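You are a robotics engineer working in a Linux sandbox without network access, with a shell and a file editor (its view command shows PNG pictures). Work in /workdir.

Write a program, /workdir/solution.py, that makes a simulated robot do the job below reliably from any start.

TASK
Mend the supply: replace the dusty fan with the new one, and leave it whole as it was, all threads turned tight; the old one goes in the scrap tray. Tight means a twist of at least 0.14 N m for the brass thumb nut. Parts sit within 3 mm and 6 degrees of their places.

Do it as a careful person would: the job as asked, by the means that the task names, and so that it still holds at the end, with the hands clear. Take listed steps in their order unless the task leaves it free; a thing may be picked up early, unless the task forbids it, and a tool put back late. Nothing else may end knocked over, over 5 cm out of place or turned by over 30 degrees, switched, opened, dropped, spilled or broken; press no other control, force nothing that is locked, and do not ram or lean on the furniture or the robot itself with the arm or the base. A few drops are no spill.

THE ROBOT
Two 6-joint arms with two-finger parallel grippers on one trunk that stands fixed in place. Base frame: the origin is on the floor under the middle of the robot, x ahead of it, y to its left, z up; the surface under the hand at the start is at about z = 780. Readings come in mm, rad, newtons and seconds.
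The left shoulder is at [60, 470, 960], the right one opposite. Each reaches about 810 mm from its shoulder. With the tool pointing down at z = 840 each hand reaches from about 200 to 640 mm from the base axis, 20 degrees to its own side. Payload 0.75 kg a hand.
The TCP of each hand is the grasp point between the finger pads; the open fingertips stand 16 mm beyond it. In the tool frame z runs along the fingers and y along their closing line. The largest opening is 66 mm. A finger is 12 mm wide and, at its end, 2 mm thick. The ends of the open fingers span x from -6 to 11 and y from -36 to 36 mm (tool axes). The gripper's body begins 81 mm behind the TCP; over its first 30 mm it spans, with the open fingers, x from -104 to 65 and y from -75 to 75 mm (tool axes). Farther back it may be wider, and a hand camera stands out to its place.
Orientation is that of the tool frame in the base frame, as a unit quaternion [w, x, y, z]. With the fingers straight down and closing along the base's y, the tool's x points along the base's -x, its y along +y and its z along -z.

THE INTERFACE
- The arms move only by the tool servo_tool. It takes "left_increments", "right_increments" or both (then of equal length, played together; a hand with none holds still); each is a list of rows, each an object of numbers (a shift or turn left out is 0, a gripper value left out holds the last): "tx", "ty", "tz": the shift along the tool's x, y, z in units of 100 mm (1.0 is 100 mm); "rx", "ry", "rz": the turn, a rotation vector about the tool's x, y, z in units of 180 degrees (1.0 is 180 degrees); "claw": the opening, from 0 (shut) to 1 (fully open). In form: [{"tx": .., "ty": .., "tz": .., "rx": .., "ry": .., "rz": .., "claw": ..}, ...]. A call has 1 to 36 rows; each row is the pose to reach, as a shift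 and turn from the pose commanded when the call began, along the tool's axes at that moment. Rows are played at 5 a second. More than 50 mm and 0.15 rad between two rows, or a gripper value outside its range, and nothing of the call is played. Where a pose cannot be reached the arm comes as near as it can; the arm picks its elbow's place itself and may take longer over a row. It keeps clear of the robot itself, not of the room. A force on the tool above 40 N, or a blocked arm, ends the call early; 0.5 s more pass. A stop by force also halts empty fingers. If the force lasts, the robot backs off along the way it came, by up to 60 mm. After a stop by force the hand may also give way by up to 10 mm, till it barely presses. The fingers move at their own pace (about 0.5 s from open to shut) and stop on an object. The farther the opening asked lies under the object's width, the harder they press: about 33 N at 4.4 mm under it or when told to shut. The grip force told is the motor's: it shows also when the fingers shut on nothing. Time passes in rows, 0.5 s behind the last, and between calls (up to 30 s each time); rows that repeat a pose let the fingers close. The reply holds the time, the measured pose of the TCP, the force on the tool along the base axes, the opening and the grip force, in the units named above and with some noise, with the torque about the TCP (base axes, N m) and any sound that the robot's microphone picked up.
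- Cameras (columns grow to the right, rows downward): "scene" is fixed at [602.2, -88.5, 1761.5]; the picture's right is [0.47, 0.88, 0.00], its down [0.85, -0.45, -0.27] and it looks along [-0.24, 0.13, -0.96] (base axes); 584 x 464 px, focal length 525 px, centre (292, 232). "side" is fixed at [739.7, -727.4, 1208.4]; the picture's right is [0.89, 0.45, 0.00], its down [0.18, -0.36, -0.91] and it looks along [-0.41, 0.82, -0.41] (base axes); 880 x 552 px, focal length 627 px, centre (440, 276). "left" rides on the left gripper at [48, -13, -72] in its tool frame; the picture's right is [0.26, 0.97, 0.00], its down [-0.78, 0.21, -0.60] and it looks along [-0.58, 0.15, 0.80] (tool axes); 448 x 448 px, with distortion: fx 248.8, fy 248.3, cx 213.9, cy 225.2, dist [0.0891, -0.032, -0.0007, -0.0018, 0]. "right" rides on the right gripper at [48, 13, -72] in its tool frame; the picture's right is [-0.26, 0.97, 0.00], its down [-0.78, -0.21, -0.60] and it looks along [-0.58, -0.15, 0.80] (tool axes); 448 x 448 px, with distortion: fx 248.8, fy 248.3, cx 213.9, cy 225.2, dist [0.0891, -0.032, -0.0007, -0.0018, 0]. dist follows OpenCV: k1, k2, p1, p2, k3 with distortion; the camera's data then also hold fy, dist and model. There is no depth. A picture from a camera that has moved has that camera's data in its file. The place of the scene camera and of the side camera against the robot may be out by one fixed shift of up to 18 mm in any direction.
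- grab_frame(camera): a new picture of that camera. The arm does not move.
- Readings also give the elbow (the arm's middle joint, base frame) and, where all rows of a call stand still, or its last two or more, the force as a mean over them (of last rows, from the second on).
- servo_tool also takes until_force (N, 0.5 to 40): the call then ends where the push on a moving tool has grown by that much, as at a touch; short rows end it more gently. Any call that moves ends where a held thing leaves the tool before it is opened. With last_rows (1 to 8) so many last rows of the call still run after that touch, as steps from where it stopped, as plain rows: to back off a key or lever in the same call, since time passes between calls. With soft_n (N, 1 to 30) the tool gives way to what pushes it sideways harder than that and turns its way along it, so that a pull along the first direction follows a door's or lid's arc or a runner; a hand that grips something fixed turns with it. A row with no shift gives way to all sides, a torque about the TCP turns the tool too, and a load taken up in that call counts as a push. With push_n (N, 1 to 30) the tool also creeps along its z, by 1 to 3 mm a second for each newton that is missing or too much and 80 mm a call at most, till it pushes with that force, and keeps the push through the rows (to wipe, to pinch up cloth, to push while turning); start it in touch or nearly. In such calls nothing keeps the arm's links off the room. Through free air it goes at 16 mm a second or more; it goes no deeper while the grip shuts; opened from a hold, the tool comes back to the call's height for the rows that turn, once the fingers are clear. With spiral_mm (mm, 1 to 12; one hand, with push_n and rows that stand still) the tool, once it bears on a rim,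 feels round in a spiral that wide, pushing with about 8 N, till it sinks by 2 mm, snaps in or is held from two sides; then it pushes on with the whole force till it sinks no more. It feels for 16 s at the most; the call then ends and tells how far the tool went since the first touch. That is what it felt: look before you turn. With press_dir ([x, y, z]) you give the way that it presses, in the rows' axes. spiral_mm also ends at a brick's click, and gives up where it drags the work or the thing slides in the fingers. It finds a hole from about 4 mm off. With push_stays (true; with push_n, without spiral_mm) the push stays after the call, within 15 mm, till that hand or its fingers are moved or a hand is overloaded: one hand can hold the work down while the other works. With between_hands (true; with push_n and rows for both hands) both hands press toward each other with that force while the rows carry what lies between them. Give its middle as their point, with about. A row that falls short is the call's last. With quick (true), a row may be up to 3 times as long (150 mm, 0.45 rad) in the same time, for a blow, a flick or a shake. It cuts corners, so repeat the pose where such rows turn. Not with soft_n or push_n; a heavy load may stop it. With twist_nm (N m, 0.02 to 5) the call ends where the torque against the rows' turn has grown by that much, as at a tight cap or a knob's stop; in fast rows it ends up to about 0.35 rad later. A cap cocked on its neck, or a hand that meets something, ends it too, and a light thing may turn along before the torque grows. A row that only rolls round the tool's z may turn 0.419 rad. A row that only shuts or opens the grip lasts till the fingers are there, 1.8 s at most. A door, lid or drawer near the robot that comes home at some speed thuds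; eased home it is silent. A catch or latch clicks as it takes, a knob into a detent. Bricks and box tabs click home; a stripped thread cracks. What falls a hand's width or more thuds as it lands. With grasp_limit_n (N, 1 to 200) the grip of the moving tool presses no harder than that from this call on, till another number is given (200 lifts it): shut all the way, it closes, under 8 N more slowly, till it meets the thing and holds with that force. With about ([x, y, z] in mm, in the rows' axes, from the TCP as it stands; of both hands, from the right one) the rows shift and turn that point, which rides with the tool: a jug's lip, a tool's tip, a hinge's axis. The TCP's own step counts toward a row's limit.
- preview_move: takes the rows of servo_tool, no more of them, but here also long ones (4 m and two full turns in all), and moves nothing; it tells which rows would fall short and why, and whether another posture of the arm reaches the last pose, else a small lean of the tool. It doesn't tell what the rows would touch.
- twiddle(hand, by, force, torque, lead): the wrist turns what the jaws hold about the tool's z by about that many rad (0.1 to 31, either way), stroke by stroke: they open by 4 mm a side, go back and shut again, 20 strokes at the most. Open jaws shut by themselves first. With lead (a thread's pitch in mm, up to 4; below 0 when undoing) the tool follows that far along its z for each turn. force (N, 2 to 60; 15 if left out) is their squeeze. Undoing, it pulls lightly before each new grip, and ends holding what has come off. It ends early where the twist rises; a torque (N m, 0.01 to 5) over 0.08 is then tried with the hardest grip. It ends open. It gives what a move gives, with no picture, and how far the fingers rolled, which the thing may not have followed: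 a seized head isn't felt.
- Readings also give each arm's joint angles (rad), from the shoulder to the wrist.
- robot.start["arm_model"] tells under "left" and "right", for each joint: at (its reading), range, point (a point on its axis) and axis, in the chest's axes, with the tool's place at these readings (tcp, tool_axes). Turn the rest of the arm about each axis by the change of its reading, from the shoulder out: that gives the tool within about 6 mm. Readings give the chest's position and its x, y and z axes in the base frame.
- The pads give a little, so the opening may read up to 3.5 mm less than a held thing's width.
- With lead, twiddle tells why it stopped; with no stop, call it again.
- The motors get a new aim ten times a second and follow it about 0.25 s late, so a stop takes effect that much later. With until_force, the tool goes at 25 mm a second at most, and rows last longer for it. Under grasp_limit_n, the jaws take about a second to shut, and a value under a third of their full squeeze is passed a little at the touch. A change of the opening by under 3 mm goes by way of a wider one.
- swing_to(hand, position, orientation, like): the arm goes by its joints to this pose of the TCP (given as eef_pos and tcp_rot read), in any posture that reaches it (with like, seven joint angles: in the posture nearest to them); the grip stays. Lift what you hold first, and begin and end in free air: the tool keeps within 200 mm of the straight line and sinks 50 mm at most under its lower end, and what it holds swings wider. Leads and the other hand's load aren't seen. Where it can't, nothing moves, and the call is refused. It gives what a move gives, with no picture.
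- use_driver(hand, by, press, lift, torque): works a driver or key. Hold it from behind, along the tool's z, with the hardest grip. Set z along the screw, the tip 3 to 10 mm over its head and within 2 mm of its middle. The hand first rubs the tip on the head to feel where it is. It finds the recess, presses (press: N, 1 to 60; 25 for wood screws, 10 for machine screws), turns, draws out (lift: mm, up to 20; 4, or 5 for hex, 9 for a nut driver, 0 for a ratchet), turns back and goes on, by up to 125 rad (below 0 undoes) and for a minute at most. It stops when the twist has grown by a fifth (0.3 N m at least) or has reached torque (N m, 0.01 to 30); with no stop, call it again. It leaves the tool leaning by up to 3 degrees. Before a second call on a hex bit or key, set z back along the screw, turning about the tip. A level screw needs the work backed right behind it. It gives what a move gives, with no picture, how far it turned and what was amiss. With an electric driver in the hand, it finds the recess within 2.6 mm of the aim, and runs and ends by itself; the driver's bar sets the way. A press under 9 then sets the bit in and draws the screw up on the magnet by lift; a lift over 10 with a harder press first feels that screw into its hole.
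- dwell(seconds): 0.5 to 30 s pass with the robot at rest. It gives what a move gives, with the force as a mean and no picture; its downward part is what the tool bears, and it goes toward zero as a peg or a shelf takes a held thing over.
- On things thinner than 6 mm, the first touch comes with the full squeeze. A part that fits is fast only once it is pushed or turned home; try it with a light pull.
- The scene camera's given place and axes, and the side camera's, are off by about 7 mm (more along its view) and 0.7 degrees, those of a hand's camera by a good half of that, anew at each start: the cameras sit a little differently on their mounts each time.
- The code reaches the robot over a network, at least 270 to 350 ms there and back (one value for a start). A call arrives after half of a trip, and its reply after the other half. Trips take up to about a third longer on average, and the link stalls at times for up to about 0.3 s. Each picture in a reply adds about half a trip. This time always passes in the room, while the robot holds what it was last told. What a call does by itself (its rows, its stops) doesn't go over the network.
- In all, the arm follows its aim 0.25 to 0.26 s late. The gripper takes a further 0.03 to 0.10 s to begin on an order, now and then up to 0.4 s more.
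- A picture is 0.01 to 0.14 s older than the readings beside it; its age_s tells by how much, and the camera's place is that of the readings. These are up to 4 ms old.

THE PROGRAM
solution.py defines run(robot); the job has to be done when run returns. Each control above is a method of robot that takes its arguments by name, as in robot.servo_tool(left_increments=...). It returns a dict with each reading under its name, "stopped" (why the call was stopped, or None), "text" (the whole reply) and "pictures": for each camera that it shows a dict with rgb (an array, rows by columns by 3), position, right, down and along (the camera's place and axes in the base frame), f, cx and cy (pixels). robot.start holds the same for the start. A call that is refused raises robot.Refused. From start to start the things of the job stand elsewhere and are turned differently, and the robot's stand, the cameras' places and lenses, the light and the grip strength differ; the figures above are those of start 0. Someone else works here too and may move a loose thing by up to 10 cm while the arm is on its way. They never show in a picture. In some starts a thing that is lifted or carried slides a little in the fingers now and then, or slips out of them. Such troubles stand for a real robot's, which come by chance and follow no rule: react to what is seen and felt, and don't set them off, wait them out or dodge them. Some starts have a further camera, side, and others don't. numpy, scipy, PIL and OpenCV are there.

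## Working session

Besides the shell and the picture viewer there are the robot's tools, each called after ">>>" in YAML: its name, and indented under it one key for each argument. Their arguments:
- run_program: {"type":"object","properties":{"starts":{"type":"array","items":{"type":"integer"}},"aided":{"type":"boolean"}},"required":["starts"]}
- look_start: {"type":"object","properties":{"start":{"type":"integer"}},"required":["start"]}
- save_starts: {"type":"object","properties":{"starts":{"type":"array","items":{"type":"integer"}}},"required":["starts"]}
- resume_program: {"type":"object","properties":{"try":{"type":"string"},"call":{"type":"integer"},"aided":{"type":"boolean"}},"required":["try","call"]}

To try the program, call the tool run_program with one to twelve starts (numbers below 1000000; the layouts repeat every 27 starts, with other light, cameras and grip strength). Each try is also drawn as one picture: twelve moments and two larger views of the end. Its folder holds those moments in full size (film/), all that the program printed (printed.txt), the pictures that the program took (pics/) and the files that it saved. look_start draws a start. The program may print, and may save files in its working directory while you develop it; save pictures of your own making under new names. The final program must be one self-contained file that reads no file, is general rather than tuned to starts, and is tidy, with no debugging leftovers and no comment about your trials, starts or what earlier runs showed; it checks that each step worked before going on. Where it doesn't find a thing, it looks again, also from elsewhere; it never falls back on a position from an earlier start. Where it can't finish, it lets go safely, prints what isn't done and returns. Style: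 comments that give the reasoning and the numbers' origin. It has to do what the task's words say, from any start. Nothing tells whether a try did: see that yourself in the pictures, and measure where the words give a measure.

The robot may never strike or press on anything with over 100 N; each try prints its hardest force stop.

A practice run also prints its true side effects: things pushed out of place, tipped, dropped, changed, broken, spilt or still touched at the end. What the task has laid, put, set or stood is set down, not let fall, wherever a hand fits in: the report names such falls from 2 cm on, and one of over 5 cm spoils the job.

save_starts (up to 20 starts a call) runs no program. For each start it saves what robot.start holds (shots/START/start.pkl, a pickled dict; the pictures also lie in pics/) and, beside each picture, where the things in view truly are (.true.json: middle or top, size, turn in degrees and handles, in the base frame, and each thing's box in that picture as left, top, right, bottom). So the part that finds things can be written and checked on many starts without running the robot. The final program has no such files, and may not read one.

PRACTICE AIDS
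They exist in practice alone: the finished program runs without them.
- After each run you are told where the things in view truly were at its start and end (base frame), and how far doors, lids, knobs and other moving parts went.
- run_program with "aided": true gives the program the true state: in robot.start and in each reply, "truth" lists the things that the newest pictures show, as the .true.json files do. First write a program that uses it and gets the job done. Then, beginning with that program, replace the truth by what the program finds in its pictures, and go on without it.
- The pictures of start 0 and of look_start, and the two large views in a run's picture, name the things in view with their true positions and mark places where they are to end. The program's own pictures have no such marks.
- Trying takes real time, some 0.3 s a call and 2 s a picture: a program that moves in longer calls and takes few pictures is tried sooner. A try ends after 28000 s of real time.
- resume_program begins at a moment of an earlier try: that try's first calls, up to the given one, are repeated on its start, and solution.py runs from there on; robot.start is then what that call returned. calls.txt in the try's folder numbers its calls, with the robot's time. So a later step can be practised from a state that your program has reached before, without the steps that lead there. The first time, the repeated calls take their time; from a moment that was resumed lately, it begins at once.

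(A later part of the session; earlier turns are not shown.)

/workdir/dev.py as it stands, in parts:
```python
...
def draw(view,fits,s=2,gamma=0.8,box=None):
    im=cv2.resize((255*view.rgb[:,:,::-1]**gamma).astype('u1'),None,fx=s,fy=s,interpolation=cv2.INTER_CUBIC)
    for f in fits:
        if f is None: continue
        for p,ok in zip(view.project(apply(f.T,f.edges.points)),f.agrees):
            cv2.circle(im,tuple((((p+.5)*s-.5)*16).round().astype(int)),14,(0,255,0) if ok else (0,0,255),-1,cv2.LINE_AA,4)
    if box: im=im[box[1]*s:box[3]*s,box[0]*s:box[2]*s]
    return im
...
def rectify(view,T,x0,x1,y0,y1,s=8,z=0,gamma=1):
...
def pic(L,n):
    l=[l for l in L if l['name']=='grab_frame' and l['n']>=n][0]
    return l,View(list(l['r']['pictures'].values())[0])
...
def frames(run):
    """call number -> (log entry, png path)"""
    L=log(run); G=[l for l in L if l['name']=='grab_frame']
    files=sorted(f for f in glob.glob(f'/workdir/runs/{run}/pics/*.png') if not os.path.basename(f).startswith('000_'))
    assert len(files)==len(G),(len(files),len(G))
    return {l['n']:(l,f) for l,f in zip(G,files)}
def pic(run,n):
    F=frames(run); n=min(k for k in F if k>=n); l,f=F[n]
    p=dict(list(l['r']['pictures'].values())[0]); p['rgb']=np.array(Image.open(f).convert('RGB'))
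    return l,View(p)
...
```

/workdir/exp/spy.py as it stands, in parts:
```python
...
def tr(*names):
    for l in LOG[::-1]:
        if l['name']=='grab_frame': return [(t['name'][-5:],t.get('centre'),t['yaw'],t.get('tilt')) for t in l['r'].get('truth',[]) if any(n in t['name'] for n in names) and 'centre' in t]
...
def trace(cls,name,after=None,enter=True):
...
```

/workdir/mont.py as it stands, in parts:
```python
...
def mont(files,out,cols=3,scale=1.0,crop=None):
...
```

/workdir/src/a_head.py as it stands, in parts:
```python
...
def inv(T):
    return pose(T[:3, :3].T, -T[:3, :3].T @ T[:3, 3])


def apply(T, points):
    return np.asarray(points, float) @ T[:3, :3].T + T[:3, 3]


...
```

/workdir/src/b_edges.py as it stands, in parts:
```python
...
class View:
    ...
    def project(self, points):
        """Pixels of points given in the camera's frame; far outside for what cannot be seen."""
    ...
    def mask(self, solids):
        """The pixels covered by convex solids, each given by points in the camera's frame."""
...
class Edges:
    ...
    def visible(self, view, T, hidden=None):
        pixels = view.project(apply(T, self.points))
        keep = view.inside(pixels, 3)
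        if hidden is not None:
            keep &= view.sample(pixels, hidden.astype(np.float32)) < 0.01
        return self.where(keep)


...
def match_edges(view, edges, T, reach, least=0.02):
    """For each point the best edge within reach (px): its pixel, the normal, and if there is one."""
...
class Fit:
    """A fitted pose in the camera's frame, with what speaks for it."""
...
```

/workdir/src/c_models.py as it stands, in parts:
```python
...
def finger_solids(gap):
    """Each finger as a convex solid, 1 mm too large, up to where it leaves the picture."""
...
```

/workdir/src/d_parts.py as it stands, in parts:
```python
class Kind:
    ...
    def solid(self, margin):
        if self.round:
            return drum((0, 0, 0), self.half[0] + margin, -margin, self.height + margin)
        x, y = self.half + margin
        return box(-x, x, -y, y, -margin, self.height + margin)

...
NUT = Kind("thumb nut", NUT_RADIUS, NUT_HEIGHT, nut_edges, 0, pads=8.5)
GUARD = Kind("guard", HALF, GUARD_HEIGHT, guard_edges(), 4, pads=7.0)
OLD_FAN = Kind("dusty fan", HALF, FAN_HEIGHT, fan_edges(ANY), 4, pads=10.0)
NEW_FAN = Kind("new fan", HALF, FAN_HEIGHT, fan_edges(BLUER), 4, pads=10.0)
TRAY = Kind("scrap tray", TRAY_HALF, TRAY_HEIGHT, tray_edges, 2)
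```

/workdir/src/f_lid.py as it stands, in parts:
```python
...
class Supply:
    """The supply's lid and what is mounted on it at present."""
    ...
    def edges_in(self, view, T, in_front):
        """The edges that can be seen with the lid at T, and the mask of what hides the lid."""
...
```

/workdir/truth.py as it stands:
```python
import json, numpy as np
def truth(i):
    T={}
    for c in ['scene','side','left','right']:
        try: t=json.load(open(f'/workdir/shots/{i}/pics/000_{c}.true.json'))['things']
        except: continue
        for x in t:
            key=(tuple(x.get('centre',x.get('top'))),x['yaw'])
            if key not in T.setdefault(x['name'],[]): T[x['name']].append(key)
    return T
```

```bash
cd /workdir && cat > tr.sh <<'EOF'
#!/bin/bash
# tr.sh RUN_startK from to [grep -v pattern]
awk -v a=$2 -v b=$3 '$1>=a && $1<=b' runs/$1/trace.txt | sed -e 's/ \[(.*//' -e 's/  */ /g' -e 's/\[ /[/g' | grep -v "${4:-zzzz}" | cut -c1-150
EOF
chmod +x tr.sh; grep -n " xx " runs/012_start0/trace.txt | head -3 | cut -c1-120; grep " mount " runs/012_start0/trace.txt | head -3;  ./tr.sh 012_start0 345 400
```

```text
507: 348  624.0      xx align the right hand does not settle in its place
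508: 348  624.0      xx thread_on the right hand does not settle in its place
509: 348  624.0    xx mount the right hand does not settle in its place
 195  377.8  mount  new fan
 291  536.8  mount  guard
 348  624.0    xx mount the right hand does not settle in its place
 345 618.7 lid 0.97 tcp [22.9 -0.3 54.9] tilt 2.1 at [361. -77.] -145 err [-2.9 -0.1 -1.3]
 345 618.7 held 0.20 [0.5 0. 17.8] axis [0.1 -0. ] gap 48.8
 345 618.7 on lid [23.43 0.48 37.05] rot [0.8 -1.9 3.3]
 346 621.2 correct [-1.4 -0.3 0.9 1.7 -1.1 -3.3]
 347 621.2 lid 0.82 tcp [31.5 -0.6 46.5] tilt 1.2 at [365. -73.] -145 err [-11. 1.6 -4. ]
 347 621.2 held 0.19 [0.5 0. 17.8] axis [0.1 -0. ] gap 48.8
 347 621.2 on lid [31.39 0.23 28.66] rot [1. 0.5 0.3]
 348 624.0 move r [344. -87. 886.] miss [-1. -0.9 -4.4 -0.5 0.6 -0.4] slack 97 lead [-34 -4]
 348 624.0 xx align the right hand does not settle in its place
 348 624.0 xx thread_on the right hand does not settle in its place
 348 624.0 xx mount the right hand does not settle in its place
 348 624.0 clear_hands 
 349 627.5 move r [343. -88. 920.] miss [-0.7 0. -3. -0.2 0.1 -0. ] slack 87 lead [-34 -4]
 349 627.5 lay_aside R R
 349 627.5 set_down R [381.4 -345.8 780. ] 66.0
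 350 631.0 move r [381. -345. 920.] miss [-1.7 0.9 0.6 0.1 -0.1 -0.1] slack 210 lead [-31 -2]
 351 633.6 move r [381. -345. 843.] miss [-2.3 0. -2.7 0. 0.3 0. ] slack 236 lead [-33 -5]
 352 633.6 held 0.15 [0.5 0. 17.8] axis [0.1 -0. ] gap 48.8
 353 637.1 move r [381. -345. 812.] miss [-1. -1.1 -1.2 -0.3 0.1 0. ] slack 242 lead [-33 -5]
 354 638.8 tap 3.5 -> 2.5
 355 640.5 tap 3.5 -> 2.3
 356 642.1 tap 3.5 -> 2.5
 357 644.0 tap 3.5 -> 1.5
 358 645.7 tap 3.5 -> 3.0
 359 647.4 tap 3.5 -> 1.9
 360 649.1 tap 3.5 -> 1.5
 361 650.8 tap 3.5 -> 1.3
 362 652.4 tap 3.5 -> 0.1
 363 654.1 tap 4.5 -> 0.2
 365 658.1 move r [373. -350. 838.] miss [0.1 1. 2.5 0.1 -0.5 0. ] slack 237 lead [-29 -1]
 366 658.1 part guard 0.90 at [371.1 -350.1 780. ] -146 tcp [-2.2 -0.4 66. ] err [-1.4 0.1 -2. ]
 367 661.6 move r [373. -348. 920.] miss [-0.1 -1.3 -1.1 -0. -0.3 0. ] slack 215 lead [-29 -1]
 367 661.6 mount guard
 367 661.6 make_ready guard 8.0 
 367 661.6 fetch guard 
 367 661.6 find R guard [370.6 -349.3 912. ]
 368 663.5 move r [371. -349. 920.] miss [-1. -1.6 -0.4 -0.1 -0.1 0.2] slack 231 lead [-28 0]
 369 665.2 move r [371. -349. 912.] miss [-2.3 -0.7 -1.3 -0.2 0.2 0.3] slack 235 lead [-28 0]
 370 665.2 part guard 0.81 at [372.6 -351.2 780. ] -145 tcp [2.9 -3.4 130.7] err [-1.4 -0.8 -2.2]
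 371 667.5 move r [368. -350. 920.] miss [-1.1 -0.3 0.2 0. 0. 0. ] slack 232 lead [-27 1]
 372 669.2 move r [372. -350. 920.] miss [-1.7 -0.5 -2.2 -0.1 0.2 -0.4] slack 231 lead [-28 -1]
 373 671.5 move r [372. -350. 862.] miss [-0.6 -2.3 -0.1 0. 0.3 0.1] slack 251 lead [-28 -1]
 374 671.5 part guard 0.92 at [371.3 -350.5 780. ] -146 tcp [1.1 1.7 82.4] err [-0.9 -0.7 -1.9]
 374 671.5 close_in R guard [-0. -1. 17.] 
 375 674.4 move r [371. -350. 825.] miss [0.8 -1.2 -0.6 0. 0.1 -0.3] slack 260 lead [-28 -1]
 376 674.4 part guard 0.89 at [370.7 -350.2 780. ] -146 tcp [-0.3 1.1 44.4] err [-0.9 -0.2 -1.5]
 377 677.3 move r [370. -349. 801.] miss [-0.9 0.1 -1.1 0. 0.2 0.2] slack 266 lead [-29 -2]
 378 677.3 part guard 0.86 at [371.1 -350.4 780. ] -146 tcp [0.9 -1.9 19.7] err [-1.1 -0.2 -1.7]
 379 679.6 correct [1.2 -0.2 -2.7 -0.1 -0. -0.1]
 380 679.6 part guard 0.90 at [370.7 -350.1 780. ] -146 tcp [-1.1 0.2 18.4] err [-0.9 -0.1 -1.6]
 380 679.6 aligned
 381 682.2 gripped 48.8 32.7 [-0.2 0. 18.4]
 382 685.3 move r [372. -351. 843.] miss [-0.8 -0.7 -0.1 0.1 -0.1 0. ] slack 260 lead [-27 0]
 383 688.1 move r [371. -351. 920.] miss [-1.7 -1.7 -0.2 0.1 -0.2 -0.3] slack 237 lead [-25 1]
 384 691.7 move r [345. -88. 923.] miss [-1.1 -0.4 0.1 -0.3 0.1 -0.2] slack 99 lead [-25 1]
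 385 691.7 lid 0.82 tcp [22.4 -3.4 90.7] tilt 1.7 at [364. -78.] -145 err [-3.7 -0.9 -3. ]
 385 691.7 held 0.33 [-0.2 0. 18.4] axis [0.1 -0. ] gap 48.8
 385 691.7 thread_on 
 386 694.6 move r [344. -93. 920.] miss [-0.5 -0.1 -3.3 -0.3 0.6 -0.1] slack 102 lead [-29 -2]
 387 696.3 move r [344. -93. 905.] miss [0.1 -0.3 -0.5 -0. -0.1 0.1] slack 108 lead [-30 -2]
 388 696.3 lid 0.72 tcp [22.6 3.3 75.9] tilt 1.8 at [360. -77.] -145 err [-2.7 -0.4 -1.1]
 388 696.3 held 0.30 [-0.2 0. 18.4] axis [0.1 -0. ] gap 48.8
 388 696.3 on lid [22.94 2.68 57.53] rot [-1.4 -1.2 -0. ]
 389 699.6 move r [340. -92. 889.] miss [-1.3 -1.3 -2.8 -0.3 0.2 -0.1] slack 118 lead [-31 -5]
 390 699.6 lid 0.82 tcp [32.8 0.6 47.9] tilt 3.2 at [365. -74.] -145 err [-11.4 1.6 -3.9]
 390 699.6 held 0.26 [-0.2 0. 18.4] axis [0.1 -0. ] gap 48.8
 390 699.6 on lid [31.75 0.44 29.54] rot [0.1 3.2 -0.1]
 391 703.0 move r [345. -88. 886.] miss [1.5 0.1 0.7 -0.1 0. -0. ] slack 97 lead [-31 -4]
 392 703.0 lid 0.72 tcp [17.9 0.9 65.9] tilt 3.2 at [360. -77.] -145 err [-2.6 -0.3 -1.4]
 392 703.0 held 0.32 [-0.2 0. 18.4] axis [0.1 -0. ] gap 48.8
 392 703.0 on lid [18.96 0.81 47.49] rot [0.2 -3.2 -0.1]
 393 706.0 move r [341. -90. 886.] miss [0.8 -1.5 -1.5 -0.1 0.1 0.1] slack 115 lead [-32 -5]
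 394 706.0 lid 0.97 tcp [24.3 1.5 54.9] tilt 0.2 at [361. -77.] -145 err [-2.6 -0.2 -1.3]
 394 706.0 held 0.31 [-0.2 0. 18.4] axis [0.1 -0. ] gap 48.8
 394 706.0 on lid [24.33 1.33 36.49] rot [-0.2 -0.1 0.2]
 395 708.4 correct [-1.2 0.9 1.5 -0.1 -0.2 -0.2]
 396 708.4 lid 0.75 tcp [23.9 0.2 72.4] tilt 4.9 at [360. -77.] -145 err [12.2 -3.1 2.9]
 396 708.4 held 0.26 [-0.2 0. 18.4] axis [0.1 -0. ] gap 48.8
 396 708.4 on lid [25.45 -0.04 54.08] rot [-0.3 -4.9 0.3]
 397 711.7 move r [342. -89. 886.] miss [-1.9 -2.1 -2. -0.5 0.3 -0.2] slack 134 lead [-32 -5]
 398 711.7 lid 0.87 tcp [27.8 0.2 49.9] tilt 1.5 at [363. -75.] -145 err [7.7 -1.6 1.4]
 398 711.7 held 0.36 [-0.2 0. 18.4] axis [0.1 -0. ] gap 48.8
 398 711.7 on lid [27.25 0.03 31.46] rot [-0.1 1.5 -0.2]
 399 714.3 correct [1.8 1.3 6.5 -0.9 1.2 0.2]
 400 714.3 lid 0.87 tcp [27.7 0.2 51.9] tilt 1.8 at [363. -75.] -145 err [7.5 -1.8 1.4]
 400 714.3 held 0.36 [-0.2 0. 18.4] axis [0.1 -0. ] gap 48.8
 400 714.3 on lid [27.14 -0. 33.51] rot [-0. 1.8 -0.3]
```

```bash
cd /workdir && cat >> dev.py <<'EOF'
KINDS={k.name:k for k in (NUT,GUARD,OLD_FAN,NEW_FAN,TRAY)}
def refit(l,v):
    """the logged fits of a picture, as Fit objects for drawing"""
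    out=[]
    for f in l.get('fits',[]):
        fingers=[apply(f['mount'],s) for s in finger_solids(f['gap'])]
        if f['kind']=='lid':
            S=Supply(np.eye(4)); S.parts=[KINDS[p] for p in f['parts']]; S.nuts=f['nuts']
            front=fingers+([apply(f['mount']@f['hold'],KINDS[f['held']].solid(1.5))] if f['held'] else [])
            e=S.edges_in(v,f['T'],front)[0]
        else:
            k=KINDS[f['kind'].replace('held ','')]; e=k.edges_from(inv(f['T'])[:3,3]).visible(v,f['T'],v.mask(fingers))
        t,nrm,found=match_edges(v,e,f['T'],1.5)
        out.append(Fit(f['T'],e,found&(np.abs(np.sum((v.project(apply(f['T'],e.points))-t)*nrm,1))<0.8),None))
    return out
def showfits(items,box=None,s=2,cols=2,gamma=0.7):
    ims=[]
    for run,n in items:
        l,v=pic(run,n); im=draw(v,refit(l,v),s=s,gamma=gamma,box=box).copy(); cv2.putText(im,f"{run[-7:]} {l['n']}",(3,14),0,.5,(0,255,0)); ims.append(im)
    mont.mont(ims,'/workdir/v/m.png',cols,1)
EOF
python - <<'EOF'
from dev import *
showfits([('012_start0',n) for n in (380,390,394,396)],box=(0,0,448,380))
EOF
```

```text
(no output)
```

View /workdir/v/m.png

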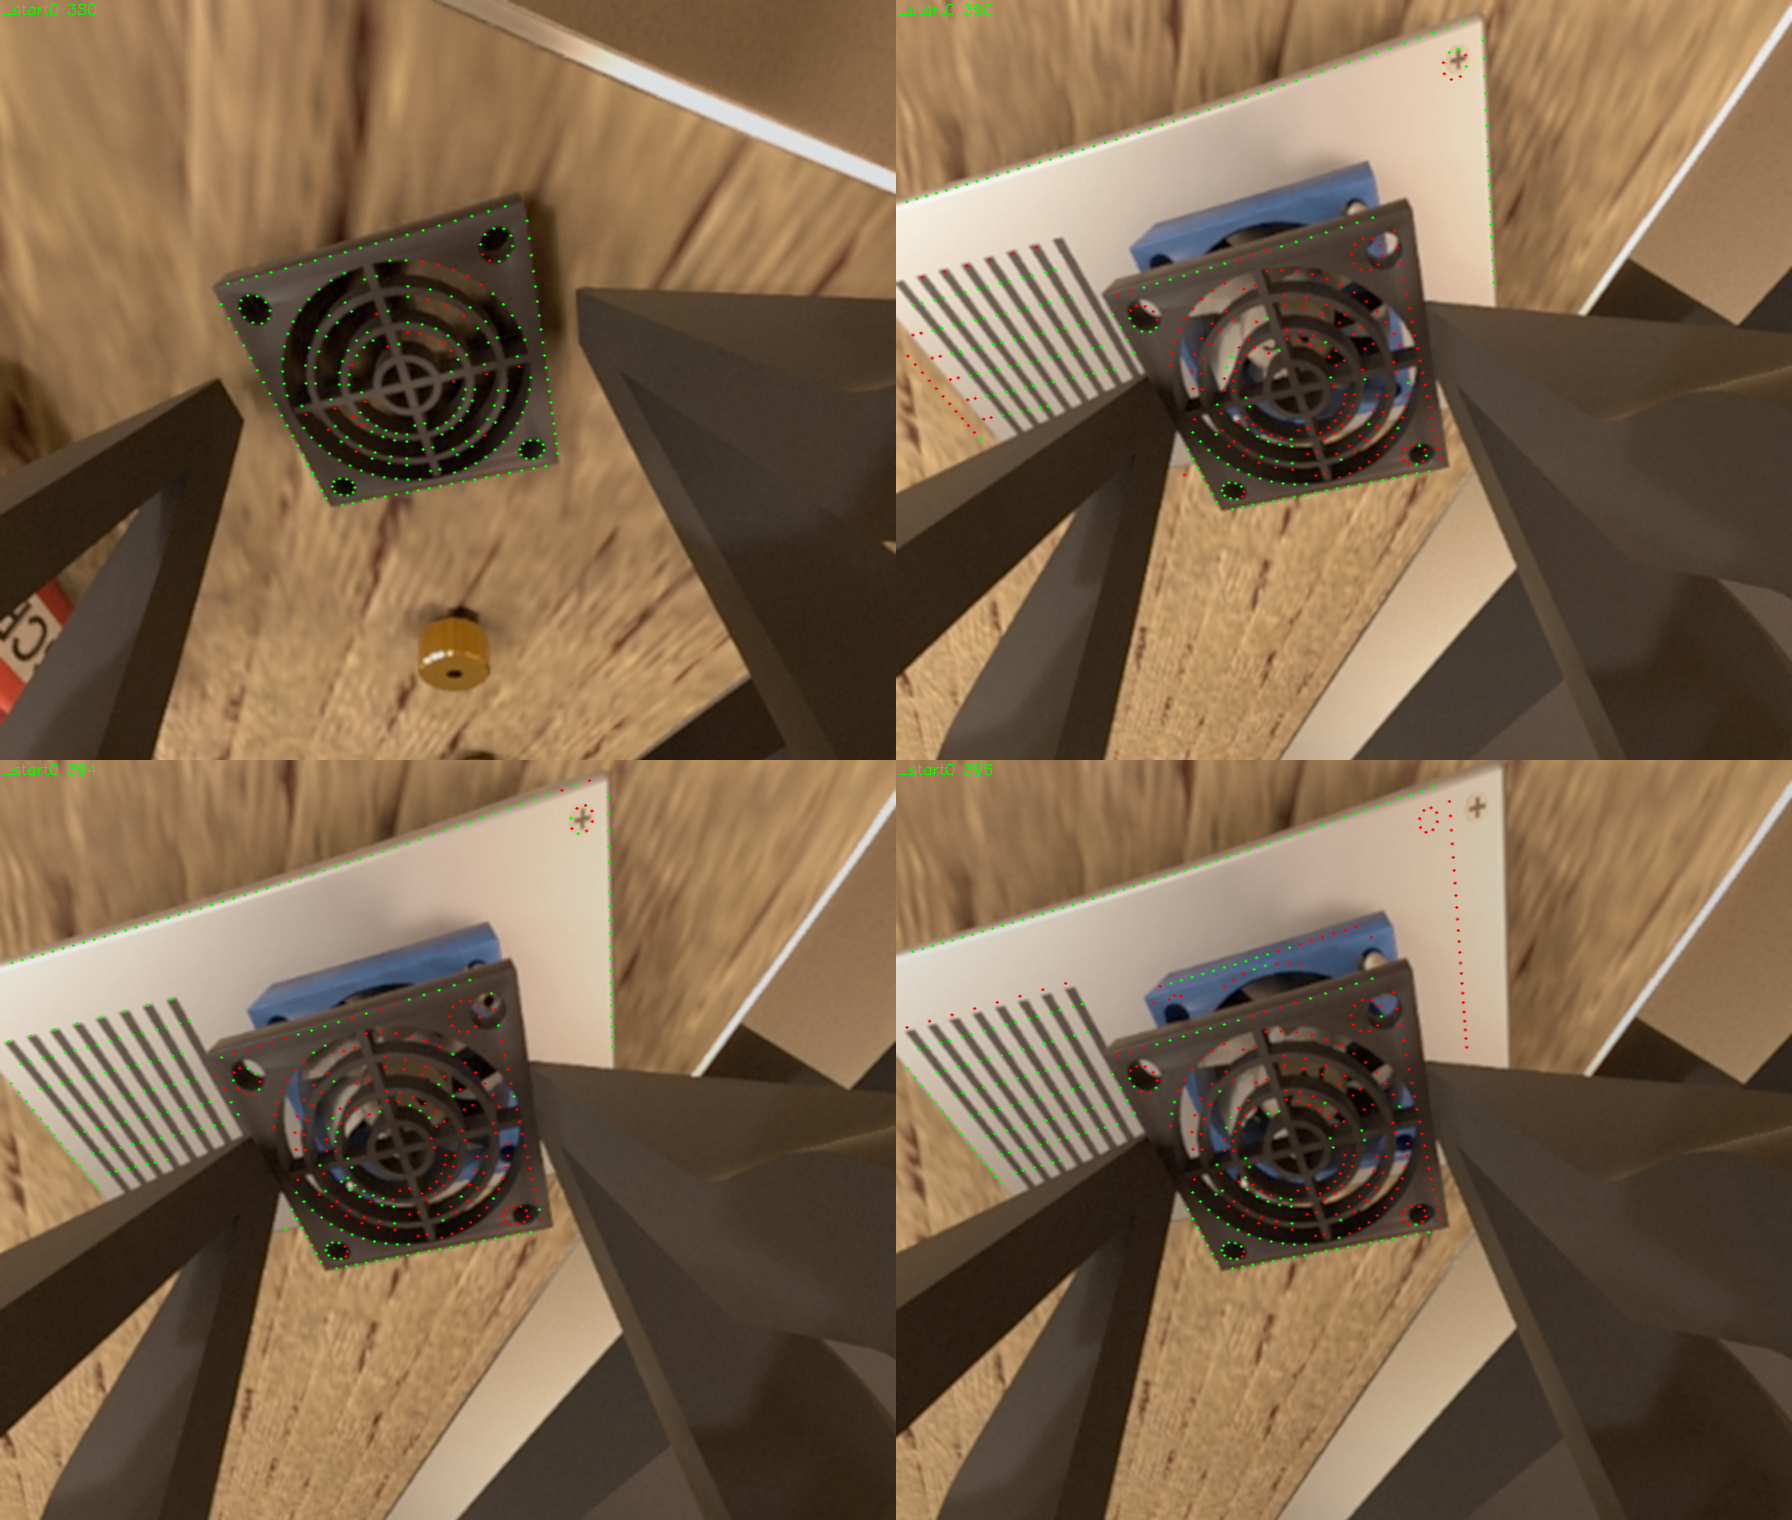

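```bash
cd /workdir && grep -h "sits\|label" runs/012_start1/trace.txt | cut -c1-130 | head -22; grep -h "sits" runs/012_start{0,3,6,7,10,19,24}/trace.txt | cut -c1-130; for s in 3 19 24; do n=$(grep "xx set_down" runs/012_start$s/trace.txt | head -1 | awk '{print $1}'); ./tr.sh 012_start$s $((n-8)) $n; echo; done
```

```text
 241  426.5          label [-0.18  0.92 -0.15  0.67]
 244  431.8        label [ 0.92 -0.17  0.66 -0.19]
 246  435.1          label [ 0.9  -0.11  0.63 -0.17]
 248  438.0          label [ 0.77 -0.07  0.45 -0.21]
 250  440.1          label [ 0.78 -0.09  0.48 -0.24]
 266  470.2          label [ 0.9  -0.15  0.65 -0.21]
 271  485.0          label [ 0.92 -0.17  0.78 -0.17]
 275  491.4        label [ 0.93 -0.16  0.76 -0.16]
 277  494.2          label [ 0.93 -0.15  0.69 -0.22]
 279  497.2          label [ 0.91 -0.14  0.69 -0.14]
 281  499.4          label [ 0.9  -0.17  0.67 -0.2 ]
 348  585.4    sits False 0.20 [-0.32  3.98  5.43 -4.29 -1.47  0.48]
 351  590.0    sits False 0.33 [-0.07  0.02  1.45 -5.13  0.13 -0.57]
 384  640.8        label [ 0.94 -0.16  0.71 -0.17]
 388  647.7          label [ 0.92 -0.17  0.76 -0.19]
 391  652.2        label [ 0.89 -0.12  0.68 -0.2 ]
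 393  655.2          label [ 0.94 -0.14  0.67 -0.14]
 395  657.9          label [ 0.92 -0.22  0.76 -0.19]
 397  660.2          label [ 0.86 -0.22  0.74 -0.16]
 399  662.4          label [ 0.91 -0.22  0.77 -0.18]
 401  664.5          label [ 0.91 -0.18  0.76 -0.15]
 452  732.5    sits False 0.27 [ 1.29  2.5   3.71 -0.26  0.97 -0.54]
 291  536.8    sits True 0.74 [ 0.43  0.69  0.73  1.01 -0.96  0.12]
 365  636.0    sits True 0.76 [ 0.4  -0.58  0.78 -0.57 -1.24  0.19]
 450  744.4    sits False 0.20 [-1.66 -2.26  1.21 -0.09 -0.49 -5.23]
 453  748.8    sits True 0.75 [-0.03 -0.73  1.65 -1.82 -0.13  0.23]
 287  538.2    sits False 0.73 [-0.35 -0.59 -0.   -1.03  0.96  0.07]
 291  547.7    sits False 0.90 [-0.17 -0.83  0.62 -1.7   0.32  0.16]
 371  673.7    sits True 0.75 [-0.32 -0.55  0.07 -0.87  0.78  0.03]
 580 1012.0    sits True 0.77 [ 0.02 -0.5   0.8  -1.69  0.35  0.11]
 350  622.7    sits True 0.80 [ 0.06 -0.74  0.79 -1.2  -0.24 -0.23]
 466  791.9    sits True 0.79 [ 0.01 -0.36  0.53 -1.18  0.18  0.05]
 293  535.1    sits True 0.72 [ 0.29  0.35 -0.25  0.48 -0.52  0.13]
 343  610.0    sits True 0.75 [ 0.05 -0.27  0.31 -0.95 -0.45 -0.05]
 340  602.5    sits True 0.83 [-0.02 -0.56  0.23 -1.15  0.02  0.08]
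 382  664.2    sits True 0.79 [ 0.01 -0.45  0.5  -2.09 -0.69 -0.2 ]
 350  656.8    sits True 0.79 [ 0.24 -0.75  0.68 -0.8  -0.76  0.03]
 395  724.7    sits True 0.84 [ 0.11 -0.57  0.94 -1.35 -0.85 -0.13]
 284 507.5 gripped 48.8 33.0 [5.3 0. 18.4]
 285 510.3 move l [659. 150. 844.] miss [-1.7 1.5 -6.8 0.5 0.2 -0.1] slack 37 lead [-41 -13]
 285 510.3 lay_aside L L 
 285 510.3 set_down L [593.4 334.7 780. ] 66.0
 286 513.1 move l [658. 152. 920.] miss [0.3 1.1 -2.1 -0.2 0.3 0.3] slack 24 lead [-43 -14]
 287 516.3 move l [589. 337. 920.] miss [-0.9 0.9 4.8 0.1 -0.8 0.1] slack 146 lead [-38 -10]
 288 518.9 move l [589. 337. 843.] miss [-1.6 1.5 2.2 0.1 -0.3 -0.1] slack 162 lead [-35 -7]
 289 518.9 held 0.82 [5.1 0. 18.3] axis [-30.6 -0.3] gap 48.8
 290 522.2 move l [589. 338. 812.] miss [-1.8 1.5 1.7 0.1 0.2 0.5] slack 165 lead [-35 -7]
 291 523.9 tap 3.5 -> 0.7
 292 525.5 tap 4.5 -> 0.1
 292 525.5 xx set_down the place for the new fan is not as it seemed
 292 525.5 xx lay_aside the place for the new fan is not as it seemed
 292 525.5 xx make_ready the place for the new fan is not as it seemed
 292 525.5 xx mount the place for the new fan is not as it seemed
 292 525.5 clear_hands 

 56 106.6 move r [479. -138. 920.] miss [-1.1 -0.2 -3.2 -0. 0.2 -0.2] slack 47 lead [-42 -12]
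 58 113.7 move r [535. -218. 920.] miss [-1.6 -1.2 0.2 -0.2 0.3 -0.4] slack 30 lead [-41 -11]
 59 116.4 move r [535. -218. 845.] miss [-1.5 -0.3 -0.5 0.3 -0.2 0. ] slack 49 lead [-42 -12]
 60 116.4 held 0.73 [0.7 -0.2 20.4] axis [-0.4 -0.1] gap 18.7
 61 119.5 move r [536. -218. 814.] miss [-1.6 -1.5 0.8 0. -0. -0.1] slack 52 lead [-42 -12]
 62 121.2 tap 3.5 -> 1.4
 63 122.8 tap 3.5 -> 0.0
 64 124.5 tap 4.5 -> 0.0
 64 124.5 xx set_down the place for the thumb nut is not as it seemed
 64 124.5 xx lay_aside the place for the thumb nut is not as it seemed
 64 124.5 xx take_off_nut the place for the thumb nut is not as it seemed
 64 124.5 clear_hands 

 211 398.4 part scrap tray 1.00 at [613.8 -220.2 780. ] 74 tcp [-1.6 2.8 112. ] err [-1. -3.5 -0.5]
 211 398.4 set_down R [613.8 -220.2 784. ] 59.0
 212 400.9 move r [611. -221. 920.] miss [-1.5 0.6 0.4 0.1 -0.1 0. ] slack 13 lead [-50 -17]
 213 402.6 move r [611. -219. 920.] miss [-2.1 0.6 -3. -0.2 0.1 0.1] slack 16 lead [-52 -19]
 214 405.1 move r [611. -219. 849.] miss [-1.8 0.5 0.5 -0.1 -0.3 -0.1] slack 31 lead [-51 -19]
 215 405.1 held 0.93 [-1.4 -0.1 19.9] axis [11.3 0.1] gap 48.6
 216 408.2 move r [611. -220. 818.] miss [1.9 1. 3.1 0.2 -0.5 0.1] slack 30 lead [-51 -19]
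 217 409.9 tap 3.5 -> 1.6
 218 411.6 tap 3.5 -> -1.7
 219 413.4 tap 4.5 -> 0.4
 219 413.4 xx set_down the place for the dusty fan is not as it seemed
 219 413.4 xx drop_in_tray the place for the dusty fan is not as it seemed
 219 413.4 xx scrap_old_fan the place for the dusty fan is not as it seemed
 219 413.4 clear_hands 
```

```bash
cd /workdir && grep -h "sits\|label\|mount " runs/012_start6/trace.txt | cut -c1-100 | head -24; python - <<'EOF'
from dev import *
ims=[]
for s in (0,1,3,6,7,10,19,24):
    run=f'012_start{s}'; F=frames(run); row=[]
    olds=[(n,f) for n in sorted(F) for f in F[n][0].get('fits',[]) if f['kind']=='held dusty fan'][:1]
    news=[(n,f) for n in sorted(F) for f in F[n][0].get('fits',[]) if f['kind']=='new fan']
    helds=[(n,f) for n in sorted(F) for f in F[n][0].get('fits',[]) if f['kind']=='held new fan'][-1:]
    for n,f in olds+news[:1]+news[-1:]+helds:
        l,v=pic(run,n); im=rectify(v,f['T'],-12,12,-12,12,s=9,z=19.5); cv2.putText(im,f'{s} {n}',(60,210),0,.5,(0,0,255)); ims.append(im)
mont.mont(ims,'v/m.png',8,1)
EOF
```

```text
 227  440.1  mount  new fan
 232  453.6          label [-0.17  0.7  -0.18  0.81]
 237  463.2        label [ 0.78 -0.2   0.67 -0.17]
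 239  466.2          label [ 0.17  0.05  0.51 -0.15]
 242  472.6          label [ 0.62 -0.04  0.34 -0.14]
 244  474.8          label [ 0.65 -0.14  0.42 -0.16]
 246  477.1          label [ 0.6  -0.12  0.37 -0.16]
 248  479.3          label [ 0.61 -0.2   0.47 -0.16]
 287  538.2    label [ 0.6  -0.16  0.86 -0.15]
 287  538.2    sits False 0.73 [-0.35 -0.59 -0.   -1.03  0.96  0.07]
 291  547.7    label [ 0.63 -0.15  0.81 -0.21]
 291  547.7    sits False 0.90 [-0.17 -0.83  0.62 -1.7   0.32  0.16]
 307  570.9    xx mount the new fan does not sit in its place
 322  599.8        label [ 0.65 -0.17  0.78 -0.2 ]
 323  603.5  mount  new fan
 326  607.0          label [ 0.81 -0.2   0.68 -0.16]
 329  611.6        label [ 0.79 -0.21  0.67 -0.17]
 331  614.5          label [ 0.76 -0.19  0.65 -0.2 ]
 333  617.6          label [ 0.76 -0.01  0.44 -0.07]
 335  619.9          label [ 0.74  0.01  0.45 -0.02]
 337  622.3          label [ 0.72  0.01  0.47 -0.02]
 371  673.7    label [ 0.77 -0.21  0.63 -0.15]
 371  673.7    sits True 0.75 [-0.32 -0.55  0.07 -0.87  0.78  0.03]
 372  677.0  mount  guard
```

View /workdir/v/m.png

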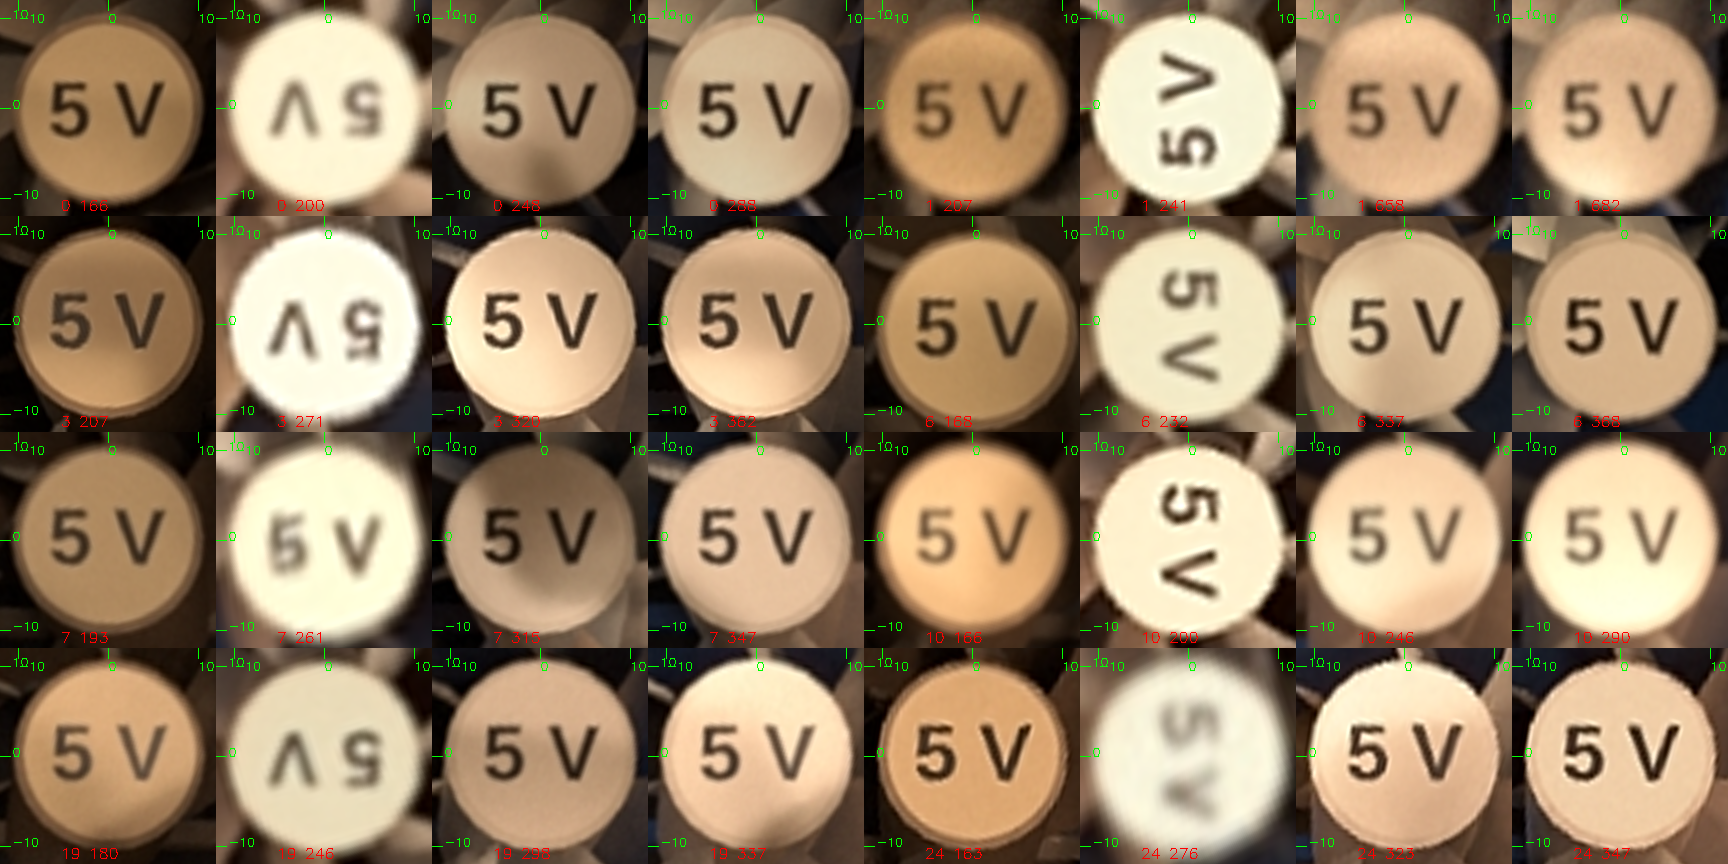

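```bash
cd /workdir && wc -l src/*.py && cat build.sh && ls runs exp
```

```text
   75 src/a_head.py
  247 src/b_edges.py
  120 src/c_models.py
   72 src/d_kin.py
   50 src/d_parts.py
  323 src/e_arm.py
   77 src/f_lid.py
   85 src/g_scene.py
  149 src/h_bench.py
  216 src/i_hands.py
  365 src/j_job.py
    4 src/z_run.py
 1783 total
#!/bin/bash
# build.sh MAIN : library + main file -> solution.py
cat src/[a-y]*.py "$@" > solution.py; python3 -m py_compile solution.py
exp:
common.py
common2.py
e2.py
e3.py
e4.py
e5.py
e6.py
e7.py
e8.py
e9.py
full.py
spy.py

runs:
003_start0
004_start0
005_start0
006_start0
007_start0
007_start2
007_start26
007_start8
008_start0
008_start2
008_start8
009_start0
009_start10
009_start2
009_start8
010_start0
010_start2
010_start6
010_start8
011_start0
011_start3
011_start6
011_start7
012_start0
012_start1
012_start10
012_start19
012_start24
012_start3
012_start6
012_start7
```

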